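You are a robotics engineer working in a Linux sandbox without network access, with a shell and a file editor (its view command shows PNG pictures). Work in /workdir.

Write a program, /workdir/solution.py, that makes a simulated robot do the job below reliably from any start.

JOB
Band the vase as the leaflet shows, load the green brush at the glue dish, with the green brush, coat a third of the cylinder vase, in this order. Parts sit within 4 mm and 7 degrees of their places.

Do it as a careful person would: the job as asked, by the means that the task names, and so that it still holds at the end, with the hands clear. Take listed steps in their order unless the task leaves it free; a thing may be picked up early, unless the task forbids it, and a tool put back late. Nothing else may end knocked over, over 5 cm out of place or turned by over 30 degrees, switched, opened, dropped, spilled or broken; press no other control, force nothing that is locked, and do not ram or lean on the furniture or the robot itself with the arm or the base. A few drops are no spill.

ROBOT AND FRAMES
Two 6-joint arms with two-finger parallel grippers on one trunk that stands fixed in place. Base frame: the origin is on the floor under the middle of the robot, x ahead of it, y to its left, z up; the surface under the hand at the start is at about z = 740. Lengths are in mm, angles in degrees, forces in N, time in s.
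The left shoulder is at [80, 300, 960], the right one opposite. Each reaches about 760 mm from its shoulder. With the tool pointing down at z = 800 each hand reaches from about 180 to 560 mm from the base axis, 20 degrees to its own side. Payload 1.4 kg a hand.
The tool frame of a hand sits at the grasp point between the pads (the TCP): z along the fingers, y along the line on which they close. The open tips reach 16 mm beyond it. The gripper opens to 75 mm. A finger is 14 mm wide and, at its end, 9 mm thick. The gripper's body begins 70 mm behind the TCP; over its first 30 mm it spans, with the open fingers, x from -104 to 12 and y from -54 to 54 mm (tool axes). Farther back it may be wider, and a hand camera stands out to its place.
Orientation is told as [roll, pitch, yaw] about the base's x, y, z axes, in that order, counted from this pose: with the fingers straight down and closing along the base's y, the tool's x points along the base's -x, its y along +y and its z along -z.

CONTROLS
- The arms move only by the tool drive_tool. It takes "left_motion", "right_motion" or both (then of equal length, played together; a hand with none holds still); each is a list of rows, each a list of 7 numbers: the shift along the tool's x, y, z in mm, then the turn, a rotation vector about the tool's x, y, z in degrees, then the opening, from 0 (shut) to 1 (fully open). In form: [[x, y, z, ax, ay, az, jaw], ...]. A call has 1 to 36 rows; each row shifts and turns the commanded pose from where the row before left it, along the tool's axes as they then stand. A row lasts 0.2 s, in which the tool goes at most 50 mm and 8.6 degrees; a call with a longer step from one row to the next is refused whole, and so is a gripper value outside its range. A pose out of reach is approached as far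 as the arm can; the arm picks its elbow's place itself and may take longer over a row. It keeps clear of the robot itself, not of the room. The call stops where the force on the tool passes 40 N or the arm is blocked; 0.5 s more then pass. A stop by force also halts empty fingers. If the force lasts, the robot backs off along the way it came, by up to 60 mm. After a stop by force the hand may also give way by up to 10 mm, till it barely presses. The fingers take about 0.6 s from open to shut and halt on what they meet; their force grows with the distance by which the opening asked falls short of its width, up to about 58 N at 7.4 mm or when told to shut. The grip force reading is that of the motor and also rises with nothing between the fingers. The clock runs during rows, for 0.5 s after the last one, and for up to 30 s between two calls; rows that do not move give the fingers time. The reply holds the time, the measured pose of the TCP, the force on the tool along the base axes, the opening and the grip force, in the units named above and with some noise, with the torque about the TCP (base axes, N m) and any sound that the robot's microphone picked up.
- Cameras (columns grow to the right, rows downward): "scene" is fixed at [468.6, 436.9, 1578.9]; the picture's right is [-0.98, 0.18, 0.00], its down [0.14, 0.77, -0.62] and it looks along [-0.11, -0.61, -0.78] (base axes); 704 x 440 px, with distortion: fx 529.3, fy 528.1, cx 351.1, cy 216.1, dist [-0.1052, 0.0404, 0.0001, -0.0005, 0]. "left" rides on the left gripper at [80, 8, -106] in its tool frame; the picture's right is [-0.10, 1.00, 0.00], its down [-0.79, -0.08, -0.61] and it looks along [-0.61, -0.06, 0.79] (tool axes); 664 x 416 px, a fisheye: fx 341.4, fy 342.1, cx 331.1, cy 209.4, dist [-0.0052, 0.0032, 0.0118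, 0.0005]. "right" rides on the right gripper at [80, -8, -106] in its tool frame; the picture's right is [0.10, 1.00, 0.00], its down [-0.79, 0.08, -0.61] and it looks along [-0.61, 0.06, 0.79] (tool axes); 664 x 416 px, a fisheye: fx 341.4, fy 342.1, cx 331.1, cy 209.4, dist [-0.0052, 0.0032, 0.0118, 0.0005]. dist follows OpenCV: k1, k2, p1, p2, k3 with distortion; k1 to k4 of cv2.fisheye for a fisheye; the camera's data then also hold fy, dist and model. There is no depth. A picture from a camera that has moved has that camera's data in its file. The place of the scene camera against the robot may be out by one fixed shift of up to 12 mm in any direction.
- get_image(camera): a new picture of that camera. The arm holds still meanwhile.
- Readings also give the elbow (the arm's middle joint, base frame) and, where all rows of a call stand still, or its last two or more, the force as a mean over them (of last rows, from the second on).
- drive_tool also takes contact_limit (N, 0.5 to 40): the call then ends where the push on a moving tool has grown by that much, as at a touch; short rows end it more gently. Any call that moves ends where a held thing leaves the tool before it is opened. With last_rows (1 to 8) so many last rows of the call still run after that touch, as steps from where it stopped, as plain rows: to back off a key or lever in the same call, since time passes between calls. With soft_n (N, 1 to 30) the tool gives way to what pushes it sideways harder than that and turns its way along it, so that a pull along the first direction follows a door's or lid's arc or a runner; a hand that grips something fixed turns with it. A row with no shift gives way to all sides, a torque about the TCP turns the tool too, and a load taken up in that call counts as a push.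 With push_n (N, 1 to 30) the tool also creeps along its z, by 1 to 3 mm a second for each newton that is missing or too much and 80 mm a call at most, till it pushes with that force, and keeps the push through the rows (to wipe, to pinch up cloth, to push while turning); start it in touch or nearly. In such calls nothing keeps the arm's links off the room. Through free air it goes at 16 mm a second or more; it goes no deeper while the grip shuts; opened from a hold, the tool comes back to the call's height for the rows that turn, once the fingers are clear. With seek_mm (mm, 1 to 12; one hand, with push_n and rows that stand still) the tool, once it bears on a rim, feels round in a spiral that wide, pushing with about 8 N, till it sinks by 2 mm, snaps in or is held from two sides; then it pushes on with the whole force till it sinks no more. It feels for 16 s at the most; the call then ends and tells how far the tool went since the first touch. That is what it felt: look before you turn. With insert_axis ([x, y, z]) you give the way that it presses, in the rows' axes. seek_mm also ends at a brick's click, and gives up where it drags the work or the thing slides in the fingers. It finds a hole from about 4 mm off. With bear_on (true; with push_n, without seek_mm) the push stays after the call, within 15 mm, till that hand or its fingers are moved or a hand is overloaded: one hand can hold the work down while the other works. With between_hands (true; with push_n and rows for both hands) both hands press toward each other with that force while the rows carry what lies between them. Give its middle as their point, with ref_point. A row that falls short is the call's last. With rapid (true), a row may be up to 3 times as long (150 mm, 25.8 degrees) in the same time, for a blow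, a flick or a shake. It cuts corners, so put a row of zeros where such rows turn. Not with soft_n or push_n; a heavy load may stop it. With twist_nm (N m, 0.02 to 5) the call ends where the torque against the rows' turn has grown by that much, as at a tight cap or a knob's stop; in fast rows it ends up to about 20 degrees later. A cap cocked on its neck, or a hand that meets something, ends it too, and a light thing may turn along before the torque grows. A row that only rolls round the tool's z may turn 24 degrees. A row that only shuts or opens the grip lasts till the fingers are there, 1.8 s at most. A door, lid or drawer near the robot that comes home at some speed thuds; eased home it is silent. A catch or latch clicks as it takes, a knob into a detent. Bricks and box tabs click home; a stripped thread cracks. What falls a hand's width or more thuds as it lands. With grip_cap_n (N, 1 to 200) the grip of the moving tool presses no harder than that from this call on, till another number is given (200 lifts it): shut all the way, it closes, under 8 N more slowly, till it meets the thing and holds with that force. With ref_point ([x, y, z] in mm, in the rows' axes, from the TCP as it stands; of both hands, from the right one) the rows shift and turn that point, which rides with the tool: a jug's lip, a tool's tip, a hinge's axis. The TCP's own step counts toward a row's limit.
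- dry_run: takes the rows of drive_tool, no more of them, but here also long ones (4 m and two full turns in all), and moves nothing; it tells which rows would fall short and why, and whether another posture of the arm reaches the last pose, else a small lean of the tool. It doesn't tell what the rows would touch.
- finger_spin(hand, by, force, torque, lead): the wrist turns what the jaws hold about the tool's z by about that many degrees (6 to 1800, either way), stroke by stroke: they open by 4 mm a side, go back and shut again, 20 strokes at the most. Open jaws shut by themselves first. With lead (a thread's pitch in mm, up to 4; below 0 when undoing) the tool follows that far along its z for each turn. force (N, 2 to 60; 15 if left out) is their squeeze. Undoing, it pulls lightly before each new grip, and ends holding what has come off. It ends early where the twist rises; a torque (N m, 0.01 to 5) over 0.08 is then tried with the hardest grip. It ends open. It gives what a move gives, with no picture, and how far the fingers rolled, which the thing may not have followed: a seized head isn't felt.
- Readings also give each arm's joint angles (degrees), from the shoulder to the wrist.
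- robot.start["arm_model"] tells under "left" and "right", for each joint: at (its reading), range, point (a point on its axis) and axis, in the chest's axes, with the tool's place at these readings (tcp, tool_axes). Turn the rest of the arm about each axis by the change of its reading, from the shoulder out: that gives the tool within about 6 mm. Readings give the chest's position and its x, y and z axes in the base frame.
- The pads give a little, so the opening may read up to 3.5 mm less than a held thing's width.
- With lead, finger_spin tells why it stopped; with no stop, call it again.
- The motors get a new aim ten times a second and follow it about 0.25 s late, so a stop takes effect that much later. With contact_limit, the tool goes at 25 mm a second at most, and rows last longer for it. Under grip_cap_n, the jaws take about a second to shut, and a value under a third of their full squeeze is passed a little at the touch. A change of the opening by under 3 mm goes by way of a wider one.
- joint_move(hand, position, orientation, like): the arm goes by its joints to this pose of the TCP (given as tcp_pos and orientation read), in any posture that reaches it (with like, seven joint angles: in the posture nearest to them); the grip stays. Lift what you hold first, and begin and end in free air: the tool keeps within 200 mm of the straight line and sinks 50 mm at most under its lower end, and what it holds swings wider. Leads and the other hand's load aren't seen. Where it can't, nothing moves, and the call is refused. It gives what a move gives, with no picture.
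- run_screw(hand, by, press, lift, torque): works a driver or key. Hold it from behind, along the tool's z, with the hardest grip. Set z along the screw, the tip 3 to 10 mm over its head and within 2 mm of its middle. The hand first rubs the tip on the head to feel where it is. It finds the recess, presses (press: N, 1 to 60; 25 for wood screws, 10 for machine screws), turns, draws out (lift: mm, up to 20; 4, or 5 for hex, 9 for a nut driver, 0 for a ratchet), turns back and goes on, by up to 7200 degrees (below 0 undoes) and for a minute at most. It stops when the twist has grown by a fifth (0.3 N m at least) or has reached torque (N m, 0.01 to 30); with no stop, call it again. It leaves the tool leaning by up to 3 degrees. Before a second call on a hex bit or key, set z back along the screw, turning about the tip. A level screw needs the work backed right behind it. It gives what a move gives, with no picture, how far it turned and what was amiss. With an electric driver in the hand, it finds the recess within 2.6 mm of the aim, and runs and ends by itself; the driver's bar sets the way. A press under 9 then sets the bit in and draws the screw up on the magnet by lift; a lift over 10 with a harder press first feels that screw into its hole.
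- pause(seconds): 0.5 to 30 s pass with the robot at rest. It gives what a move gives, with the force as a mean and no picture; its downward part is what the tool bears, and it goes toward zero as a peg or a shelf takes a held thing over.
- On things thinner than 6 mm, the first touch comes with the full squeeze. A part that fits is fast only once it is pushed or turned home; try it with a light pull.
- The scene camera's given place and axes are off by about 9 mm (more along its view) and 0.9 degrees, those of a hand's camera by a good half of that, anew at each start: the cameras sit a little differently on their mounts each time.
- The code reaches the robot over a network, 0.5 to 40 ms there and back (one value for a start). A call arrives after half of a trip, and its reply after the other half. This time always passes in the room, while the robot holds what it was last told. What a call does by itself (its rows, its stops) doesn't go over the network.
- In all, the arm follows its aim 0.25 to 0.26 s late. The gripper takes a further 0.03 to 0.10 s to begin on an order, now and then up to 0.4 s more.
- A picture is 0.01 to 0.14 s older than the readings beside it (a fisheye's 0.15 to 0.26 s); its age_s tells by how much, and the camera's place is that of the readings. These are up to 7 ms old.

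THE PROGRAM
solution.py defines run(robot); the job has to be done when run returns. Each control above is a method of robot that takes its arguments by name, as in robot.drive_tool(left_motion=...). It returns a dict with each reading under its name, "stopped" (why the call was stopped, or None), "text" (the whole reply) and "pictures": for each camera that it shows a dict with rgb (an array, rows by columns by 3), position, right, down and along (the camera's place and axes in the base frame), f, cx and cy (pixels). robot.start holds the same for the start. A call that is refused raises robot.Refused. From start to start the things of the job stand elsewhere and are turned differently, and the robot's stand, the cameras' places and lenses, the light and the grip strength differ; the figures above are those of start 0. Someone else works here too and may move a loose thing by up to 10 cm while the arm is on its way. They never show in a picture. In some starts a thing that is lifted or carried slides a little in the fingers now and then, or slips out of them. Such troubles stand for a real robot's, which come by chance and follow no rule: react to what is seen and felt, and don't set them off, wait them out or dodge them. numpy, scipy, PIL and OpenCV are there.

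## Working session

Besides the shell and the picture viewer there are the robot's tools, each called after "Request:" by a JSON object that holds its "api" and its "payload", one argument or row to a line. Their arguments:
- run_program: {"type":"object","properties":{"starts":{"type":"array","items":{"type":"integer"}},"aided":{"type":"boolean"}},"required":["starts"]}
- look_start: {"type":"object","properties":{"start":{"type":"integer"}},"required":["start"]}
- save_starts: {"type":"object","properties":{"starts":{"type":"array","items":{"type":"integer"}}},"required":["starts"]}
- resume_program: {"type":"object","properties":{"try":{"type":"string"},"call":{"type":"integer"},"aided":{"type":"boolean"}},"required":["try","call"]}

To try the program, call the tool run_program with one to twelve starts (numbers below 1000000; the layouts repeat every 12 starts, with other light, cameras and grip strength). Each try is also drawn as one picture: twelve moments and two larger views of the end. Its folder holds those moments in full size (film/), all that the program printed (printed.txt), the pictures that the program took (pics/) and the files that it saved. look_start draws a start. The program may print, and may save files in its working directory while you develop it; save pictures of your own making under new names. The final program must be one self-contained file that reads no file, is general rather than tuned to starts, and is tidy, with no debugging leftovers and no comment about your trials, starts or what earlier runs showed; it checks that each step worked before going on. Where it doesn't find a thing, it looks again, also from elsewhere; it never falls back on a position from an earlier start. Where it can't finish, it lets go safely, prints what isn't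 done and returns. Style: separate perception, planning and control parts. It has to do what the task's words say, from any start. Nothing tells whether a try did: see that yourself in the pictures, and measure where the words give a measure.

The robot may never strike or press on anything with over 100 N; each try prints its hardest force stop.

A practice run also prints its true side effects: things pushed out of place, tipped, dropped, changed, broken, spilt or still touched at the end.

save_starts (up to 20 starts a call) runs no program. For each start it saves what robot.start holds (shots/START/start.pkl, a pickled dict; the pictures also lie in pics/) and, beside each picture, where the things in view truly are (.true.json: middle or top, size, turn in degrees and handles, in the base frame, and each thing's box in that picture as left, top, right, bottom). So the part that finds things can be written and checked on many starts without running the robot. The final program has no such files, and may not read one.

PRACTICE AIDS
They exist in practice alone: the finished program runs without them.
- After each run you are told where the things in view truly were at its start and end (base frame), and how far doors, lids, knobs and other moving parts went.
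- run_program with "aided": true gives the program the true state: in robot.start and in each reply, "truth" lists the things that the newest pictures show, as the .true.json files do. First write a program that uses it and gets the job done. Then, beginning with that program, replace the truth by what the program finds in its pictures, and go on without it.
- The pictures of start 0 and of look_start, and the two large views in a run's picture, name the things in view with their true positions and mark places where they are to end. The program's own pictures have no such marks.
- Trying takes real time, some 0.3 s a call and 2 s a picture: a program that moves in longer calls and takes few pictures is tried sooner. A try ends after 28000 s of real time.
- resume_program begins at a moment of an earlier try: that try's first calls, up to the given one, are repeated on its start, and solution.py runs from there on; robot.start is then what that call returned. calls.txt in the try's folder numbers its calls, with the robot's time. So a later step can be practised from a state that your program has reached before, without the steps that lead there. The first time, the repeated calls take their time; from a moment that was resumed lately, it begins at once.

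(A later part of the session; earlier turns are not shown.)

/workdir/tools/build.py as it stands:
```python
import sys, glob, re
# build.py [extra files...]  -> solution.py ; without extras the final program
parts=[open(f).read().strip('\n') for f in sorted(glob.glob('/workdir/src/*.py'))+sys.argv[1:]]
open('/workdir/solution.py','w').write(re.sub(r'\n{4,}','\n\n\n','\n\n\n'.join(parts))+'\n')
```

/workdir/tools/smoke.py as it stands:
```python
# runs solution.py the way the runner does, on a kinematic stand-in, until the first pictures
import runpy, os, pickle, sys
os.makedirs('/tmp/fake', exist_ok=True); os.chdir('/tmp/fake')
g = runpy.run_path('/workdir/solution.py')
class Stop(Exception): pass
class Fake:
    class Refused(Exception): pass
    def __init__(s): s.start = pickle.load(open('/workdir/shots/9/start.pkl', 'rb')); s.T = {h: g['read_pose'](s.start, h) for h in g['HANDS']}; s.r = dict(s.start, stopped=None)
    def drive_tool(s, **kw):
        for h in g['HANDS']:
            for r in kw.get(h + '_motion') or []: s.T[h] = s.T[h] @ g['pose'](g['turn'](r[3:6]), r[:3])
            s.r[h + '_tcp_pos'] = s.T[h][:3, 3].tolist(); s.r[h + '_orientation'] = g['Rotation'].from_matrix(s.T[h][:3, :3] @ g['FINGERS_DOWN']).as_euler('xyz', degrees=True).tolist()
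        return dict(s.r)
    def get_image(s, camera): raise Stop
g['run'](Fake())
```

Request:
{"api": "run_program", "payload": {
  "starts": [10,11],
  "aided": true
}}

```text
start 10: the program ran to its end; ended at 135 s after 63 calls; force stops 0; side effects: none; picture: runs/043_start10/film.png
truly, at the start (base frame, mm): glass pedestal middle [551.0, 182.0, 779.0], turned -49.0 degrees; cylinder vase middle [661.0, 121.0, 812.0], turned -134.0 degrees; wide rhinestone band middle [327.0, -69.0, 758.0], turned -139.0 degrees; lipped rhinestone band middle [424.0, -141.0, 756.0], turned 132.0 degrees; green brush middle [434.0, 39.0, 754.0], turned 155.0 degrees; glue dish middle [659.0, 305.0, 753.0], turned 20.0 degrees; vase project board middle [445.0, -14.0, 756.0], turned -135.0 degrees; vase leaflet middle [683.0, -128.0, 873.0], turned -134.0 degrees; teal ribbon spool middle [354.0, -714.0, 754.0], turned -135.0 degrees
truly, at the end (base frame, mm): glass pedestal middle [551.0, 182.0, 779.0], turned -49.0 degrees; cylinder vase middle [661.0, 121.0, 812.0], turned -134.0 degrees; wide rhinestone band middle [327.0, -68.0, 758.0], turned -139.0 degrees; lipped rhinestone band middle [424.0, -141.0, 756.0], turned 131.0 degrees; green brush middle [404.0, 56.0, 771.0], turned 45.0 degrees; glue dish middle [659.0, 305.0, 753.0], turned 20.0 degrees; vase project board middle [446.0, -14.0, 756.0], turned -135.0 degrees; vase leaflet middle [683.0, -128.0, 873.0], turned -134.0 degrees
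right (48.0, 0, 4, -32) 45
 held 8.6 [-8.2  0.4 11.3] [ 1.    0.01 -0.09]
 laid True
left (36.0, 0, 4, -18) 22
 held 8.4 [-1.3 -0.3 14.5] [ 0.94  0.01 -0.35]
 laid True
right (62.0, 0, 4, -45) 63
 held 8.1 [ 3.5 -0.4  8.4] [-0.93  0.    0.37]
 laid True

start 11: the program ran to its end; ended at 122 s after 53 calls; force stops 0; side effects: none; picture: runs/043_start11/film.png
truly, at the start (base frame, mm): glass pedestal middle [499.0, 25.0, 780.0], turned 136.0 degrees; cylinder vase middle [669.0, -38.0, 812.0], turned -32.0 degrees; wide rhinestone band middle [271.0, -45.0, 758.0], turned -56.0 degrees; lipped rhinestone band middle [366.0, -216.0, 754.0], turned 57.0 degrees; green brush middle [346.0, -29.0, 754.0], turned -45.0 degrees; glue dish middle [649.0, 181.0, 753.0], turned 42.0 degrees; vase leaflet middle [665.0, -177.0, 873.0], turned -135.0 degrees; vase project board middle [445.0, -14.0, 756.0], turned -135.0 degrees; teal ribbon spool middle [354.0, -714.0, 754.0], turned -135.0 degrees
truly, at the end (base frame, mm): glass pedestal middle [499.0, 25.0, 780.0], turned 136.0 degrees; cylinder vase middle [669.0, -38.0, 812.0], turned -32.0 degrees; wide rhinestone band middle [271.0, -44.0, 758.0], turned -56.0 degrees; lipped rhinestone band middle [366.0, -216.0, 754.0], turned 57.0 degrees; green brush middle [350.0, -23.0, 755.0], turned -45.0 degrees; glue dish middle [649.0, 181.0, 753.0], turned 42.0 degrees; vase project board middle [446.0, -14.0, 756.0], turned -135.0 degrees; vase leaflet middle [665.0, -177.0, 873.0], turned -135.0 degrees
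right (48.0, 0, 4, -32) 42
Setback in 'take': something holds the right hand back.
left (36.0, 0, 4, -18) 26
 held 8.1 [15.2 -0.2 11.6] [-0.97 -0.01  0.24]
 laid True
right (62.0, 0, 4, -45) 67
Setback in 'take': something holds the right hand back.
```

```bash
cd /workdir && python tools/build.py && python tools/smoke.py 2>&1 | tail -n 1; cp solution.py final_b.py; diff final_a.py final_b.py; awk 'length>150' solution.py | wc -l
```

```text
Stop
1713c1713
<     """Whether the vase can be built up and coated on a pedestal that stands there."""
---
>     """Whether the vase can be built up on a pedestal that stands there, and be coated with the brush over the table."""
1715c1715,1716
<     return (scene.is_level(place) and before_leaflet > 55
---
>     inward = local(scene.calibration.board, place[:3, 3])[1]
>     return (scene.is_level(place) and before_leaflet > 55 and inward > -20
1778,1779c1779,1785
< CENTRED = [(34.0, 0, 4), (25.0, 0, 4), (19.0, 0, 4)]
< OFF_CENTRE = [(25.0, side * aside, margin) for side in (-1, 1) for aside, margin in ((6, 4), (8.5, 3), (9.5, 1))]
---
> CENTRED = [(34.0, 0, 4, 0), (25.0, 0, 4, 0), (19.0, 0, 4, 0)]
> OFF_CENTRE = [(25.0, side * aside, margin, 0) for side in (-1, 1) for aside, margin in ((6, 4), (8.5, 3), (9.5, 1))]
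> ASKEW = [(opening, 0, 4, side * skew) for side in (-1, 1) for opening, skew in ((36.0, 18), (48.0, 32), (62.0, 45))]
> 
> 
> def room_for_brush(scene, place):
>     return min(solid.distance(carry(place, BRUSH.balls[:, :3])).min() for solid in scene.solids([BRUSH]))
1785c1791,1792
<     Each way is an opening, how far aside of the handle it is centred, and the margin kept to the board's edge."""
---
>     Each way is an opening, how far aside of the handle it is centred, the margin kept to the board's edge,
>     and the angle by which the closing fingers turn the brush."""
1787,1788c1794,1797
<     for (opening, aside, margin), station, flip, tilt in itertools.product(ways, STATIONS, (180, 0), (-8, 5, 18, 30, 42, 54)):
<         rotation, handle = tool_rotation(heading(place[:3, 0]) + flip, tilt), carry(place, station * X)
---
>     for (opening, aside, margin, skew), station, flip, tilt in itertools.product(ways, STATIONS, (180, 0), (-8, 5, 18, 30, 42, 54)):
>         rotation, handle = tool_rotation(heading(place[:3, 0]) + flip + skew, tilt), carry(place, station * X)
>         if skew and room_for_brush(scene, pose(turn(skew * Z), handle) @ shifted(place, -handle)) < 5:
>             continue
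1793c1802,1803
<             dislike = (34 - opening) / 1.5 + abs(aside) + 6 * (4 - margin) + abs(station - 12) / 4 + abs(tilt - 15) / 8 + 3 * (flip == 0)
---
>             dislike = (abs(34 - opening) / 1.5 + abs(aside) + 6 * (4 - margin) + abs(skew) / 2
>                        + abs(station - 12) / 4 + abs(tilt - 15) / 8 + 3 * (flip == 0))
1795c1805
<     spaces = {opening: space_for(hand, [BRUSH], opening) for opening, _, _ in ways}
---
>     spaces = {opening: space_for(hand, [BRUSH], opening) for opening, *_ in ways}
1811,1813c1821,1822
<         points = carry(place, BRUSH.balls[:, :3])
<         level = np.ptp(on_ground(board, points)[:, 2]) == 0
<         return level * min(solid.distance(points).min() for solid in scene.solids([BRUSH]))
---
>         level = np.ptp(on_ground(board, carry(place, BRUSH.balls[:, :3]))[:, 2]) == 0
>         return level * room_for_brush(scene, place)
2623c2632,2634
<         grasp = next(itertools.chain(passable, grasps), None) or next(iter(cross_grasps(self.scene, PAINTER, place, self.empty_space)), None)
---
>         others = (grasp for hand, ways in ((PAINTER, CENTRED + OFF_CENTRE), (HELPER, ASKEW), (PAINTER, ASKEW))
>                   for grasp in cross_grasps(self.scene, hand, place, self.empty_space, ways, 1))
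>         grasp = next(itertools.chain(passable, grasps, others), None)
0
```

Request:
{"api": "run_program", "payload": {
  "starts": [132,133,134,135],
  "aided": false
}}

```text
start 132: the program ran to its end; ended at 1372 s after 574 calls; force stops 0; side effects: none; picture: runs/044_start132/film.png
truly, at the start (base frame, mm): glass pedestal middle [410.0, -245.0, 780.0], turned 48.0 degrees; cylinder vase middle [534.0, -84.0, 820.0], turned -95.0 degrees; wide rhinestone band middle [208.0, -277.0, 757.0], turned -142.0 degrees; lipped rhinestone band middle [310.0, -334.0, 756.0], turned -101.0 degrees; green brush middle [331.0, -97.0, 771.0], turned -130.0 degrees; glue dish middle [621.0, 40.0, 753.0], turned -3.0 degrees; vase leaflet middle [526.0, -386.0, 873.0], turned -132.0 degrees; vase project board middle [385.0, -158.0, 756.0], turned -130.0 degrees
truly, at the end (base frame, mm): glass pedestal middle [410.0, -246.0, 780.0], turned 48.0 degrees; cylinder vase middle [410.0, -247.0, 870.0], turned -119.0 degrees; wide rhinestone band middle [411.0, -248.0, 822.0], turned -155.0 degrees; lipped rhinestone band middle [410.0, -246.0, 938.0], turned -43.0 degrees; green brush middle [332.0, -95.0, 771.0], turned -129.0 degrees; glue dish middle [628.0, 37.0, 753.0], turned -3.0 degrees; vase leaflet middle [526.0, -386.0, 873.0], turned -132.0 degrees; vase project board middle [385.0, -158.0, 756.0], turned -130.0 degrees
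Setback in 'seat the wide band': the wide band is not where it was.
Setback in 'take the brush': the brush has swung round in the fingers.
The vase is banded and coated, and the brush is back.
By the glue that has left the bristles, about 40% of the vase is coated.

start 133: the program ran to its end; ended at 916 s after 400 calls; force stops 0; side effects: none; picture: runs/044_start133/film.png
truly, at the start (base frame, mm): glass pedestal middle [453.0, -74.0, 780.0], turned -140.0 degrees; cylinder vase middle [612.0, -80.0, 809.0], turned 90.0 degrees; wide rhinestone band middle [240.0, -146.0, 758.0], turned 24.0 degrees; lipped rhinestone band middle [406.0, -231.0, 753.0], turned 117.0 degrees; green brush middle [362.0, 16.0, 771.0], turned -135.0 degrees; glue dish middle [709.0, 131.0, 753.0], turned 20.0 degrees; vase project board middle [410.0, -49.0, 756.0], turned -135.0 degrees; vase leaflet middle [630.0, -213.0, 873.0], turned -135.0 degrees
truly, at the end (base frame, mm): glass pedestal middle [453.0, -74.0, 780.0], turned -140.0 degrees; cylinder vase middle [453.0, -75.0, 870.0], turned 176.0 degrees; wide rhinestone band middle [453.0, -75.0, 822.0], turned 130.0 degrees; lipped rhinestone band middle [453.0, -74.0, 938.0], turned -177.0 degrees; green brush middle [361.0, 14.0, 771.0], turned -135.0 degrees; glue dish middle [710.0, 130.0, 753.0], turned 20.0 degrees; vase project board middle [410.0, -50.0, 756.0], turned -135.0 degrees; vase leaflet middle [630.0, -213.0, 873.0], turned -135.0 degrees
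Setback in 'seat the wide band': the left arm stopped: it cannot go there.
The vase is banded and coated, and the brush is back.
By the glue that has left the bristles, about 37% of the vase is coated.

start 134: the program ran to its end; ended at 1950 s after 808 calls; force stops 0; side effects: dressed brush on the floor; picture: runs/044_start134/film.png
truly, at the start (base frame, mm): glass pedestal middle [579.0, -48.0, 780.0], turned 80.0 degrees; cylinder vase middle [571.0, 90.0, 820.0], turned 145.0 degrees; wide rhinestone band middle [411.0, -247.0, 758.0], turned 159.0 degrees; lipped rhinestone band middle [513.0, -210.0, 756.0], turned -154.0 degrees; green brush middle [400.0, -85.0, 771.0], turned -89.0 degrees; glue dish middle [482.0, 258.0, 753.0], turned -109.0 degrees; vase project board middle [480.0, -96.0, 756.0], turned -89.0 degrees
truly, at the end (base frame, mm): glass pedestal middle [524.0, -76.0, 780.0], turned 80.0 degrees; cylinder vase middle [525.0, -77.0, 870.0], turned 123.0 degrees; wide rhinestone band middle [525.0, -77.0, 822.0], turned 166.0 degrees; lipped rhinestone band middle [525.0, -76.0, 938.0], turned -162.0 degrees; green brush middle [407.0, 299.0, 5.0], turned 110.0 degrees; glue dish middle [505.0, 254.0, 753.0], turned -110.0 degrees; vase project board middle [480.0, -97.0, 756.0], turned -89.0 degrees
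Setback in 'seat the vase': the vase has slid through the fingers.
Setback in 'see that the brush has taken up glue': the brush has not taken up glue.
Setback in 'coat a third of the vase': the left arm stopped: stopped in row 9 (left hand): the held thing left the tool; the commanded pose is now the measured one.
Setback in 'take the brush': the left arm stopped: stopped in row 11 (left hand): the held thing left the tool; the commanded pose is now the measured one.
Setback in 'find the things': the brush cannot be found.
Setback in 'find the things': the brush cannot be found.
Setback in 'find the things': the brush cannot be found.
Not done: find the things; take the brush; see how much glue has gone on; see how the brush sits in the fingers; load the brush; coat a third of the vase; check the banded vase.
By the glue that has left the bristles, about 35% of the vase is coated.

start 135: the program ran to its end; ended at 1411 s after 603 calls; force stops 0; side effects: none; picture: runs/044_start135/film.png
truly, at the start (base frame, mm): glass pedestal middle [457.0, 54.0, 780.0], turned -54.0 degrees; cylinder vase middle [552.0, -112.0, 820.0], turned 50.0 degrees; wide rhinestone band middle [276.0, -191.0, 758.0], turned -135.0 degrees; lipped rhinestone band middle [344.0, -322.0, 754.0], turned 37.0 degrees; green brush middle [277.0, -37.0, 746.0], turned -132.0 degrees; glue dish middle [641.0, 76.0, 753.0], turned 177.0 degrees; vase project board middle [410.0, -120.0, 756.0], turned -135.0 degrees; vase leaflet middle [653.0, -225.0, 873.0], turned -132.0 degrees
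truly, at the end (base frame, mm): glass pedestal middle [431.0, -160.0, 780.0], turned -76.0 degrees; cylinder vase middle [431.0, -160.0, 870.0], turned 26.0 degrees; wide rhinestone band middle [431.0, -161.0, 822.0], turned 170.0 degrees; lipped rhinestone band middle [431.0, -159.0, 938.0], turned 124.0 degrees; green brush middle [277.0, -38.0, 745.0], turned -133.0 degrees; glue dish middle [649.0, 71.0, 753.0], turned 179.0 degrees; vase project board middle [410.0, -121.0, 756.0], turned -135.0 degrees; vase leaflet middle [653.0, -225.0, 873.0], turned -132.0 degrees
Setback in 'take the brush': the brush is not where it was.
The vase is banded and coated, and the brush is back.
By the glue that has left the bristles, about 39% of the vase is coated.
```

```bash
cd /workdir; uptime; ps -eo pid,pcpu,etime,cmd --sort=-pcpu | head -5 | cut -c1-150; for d in runs/042_* runs/044_*; do echo "$d $(stat -c %y $d/film.png | cut -c12-19)"; done; grep -v -E "drive_tool$|get_image$" runs/044_start134/calls.txt; cmp solution.py final_b.py && echo same
```

```text
 07:22:59 up 14:52,  0 users,  load average: 0.05, 0.18, 0.28
  PID %CPU     ELAPSED CMD
    1  0.6    14:52:39 /process_api --firecracker-init --addr 0.0.0.0:2024 --max-ws-buffer-size 32768 --block-local-connections --log-vsock-port 5002 
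10771  0.1       01:07 [kdamond.0]
10680  0.0    01:06:36 [kworker/1:2-virtio_vsock]
runs/042_start120 00:00:00
runs/042_start121 00:00:00
runs/042_start122 00:00:00
runs/042_start123 00:00:00
runs/042_start124 00:00:00
runs/042_start125 00:00:00
runs/042_start126 00:00:00
runs/042_start127 00:00:00
runs/042_start128 00:00:00
runs/042_start129 00:00:00
runs/042_start130 00:00:00
runs/042_start131 00:00:00
runs/044_start132 00:00:00
runs/044_start133 00:00:00
runs/044_start134 00:00:00
runs/044_start135 00:00:00
422 888.1 s joint_move
691 1546.6 s joint_move
same
```

View /workdir/runs/044_start134/film.png

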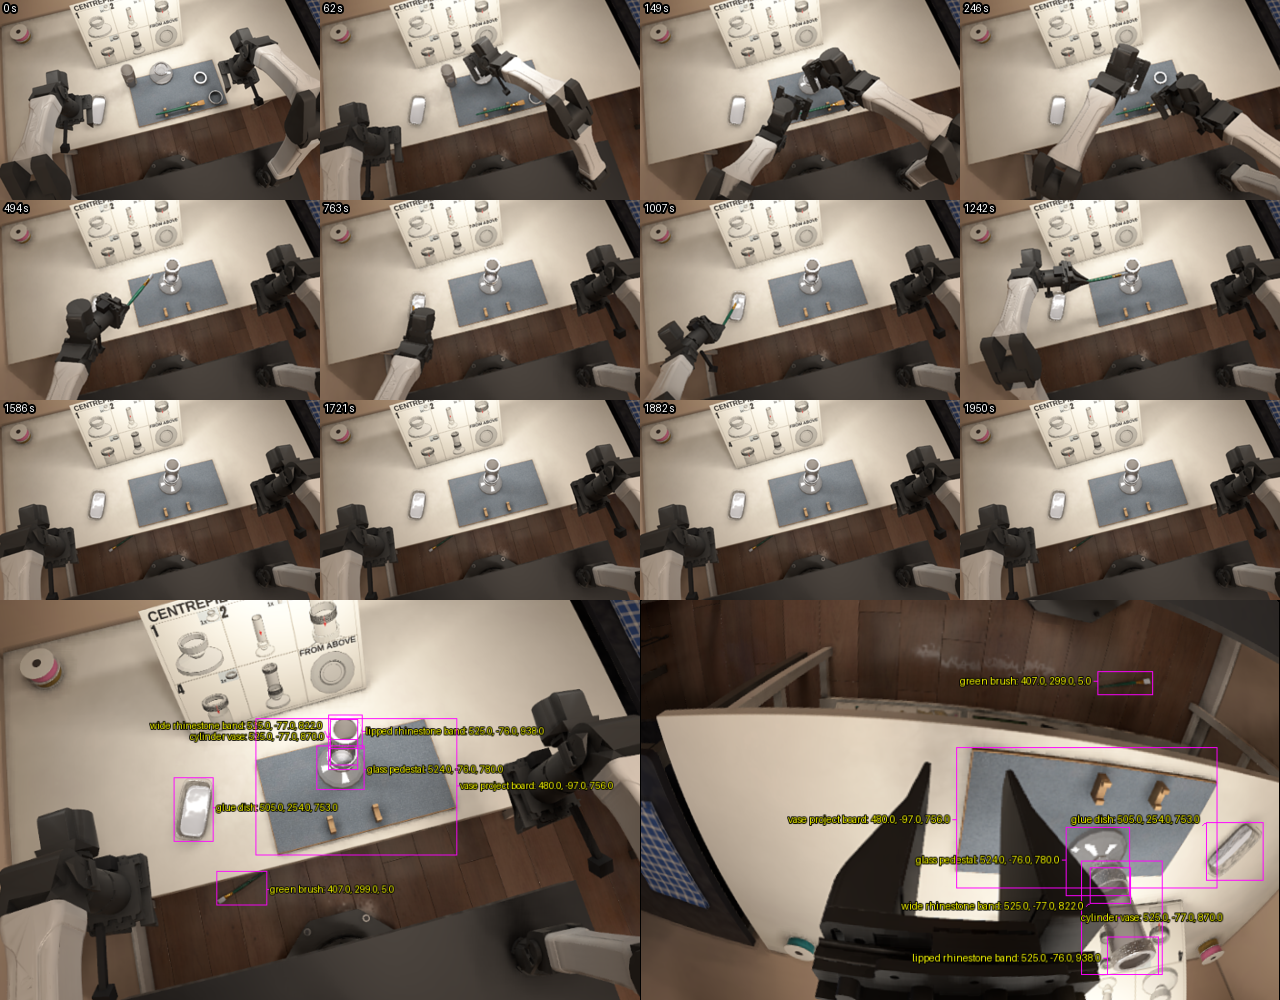

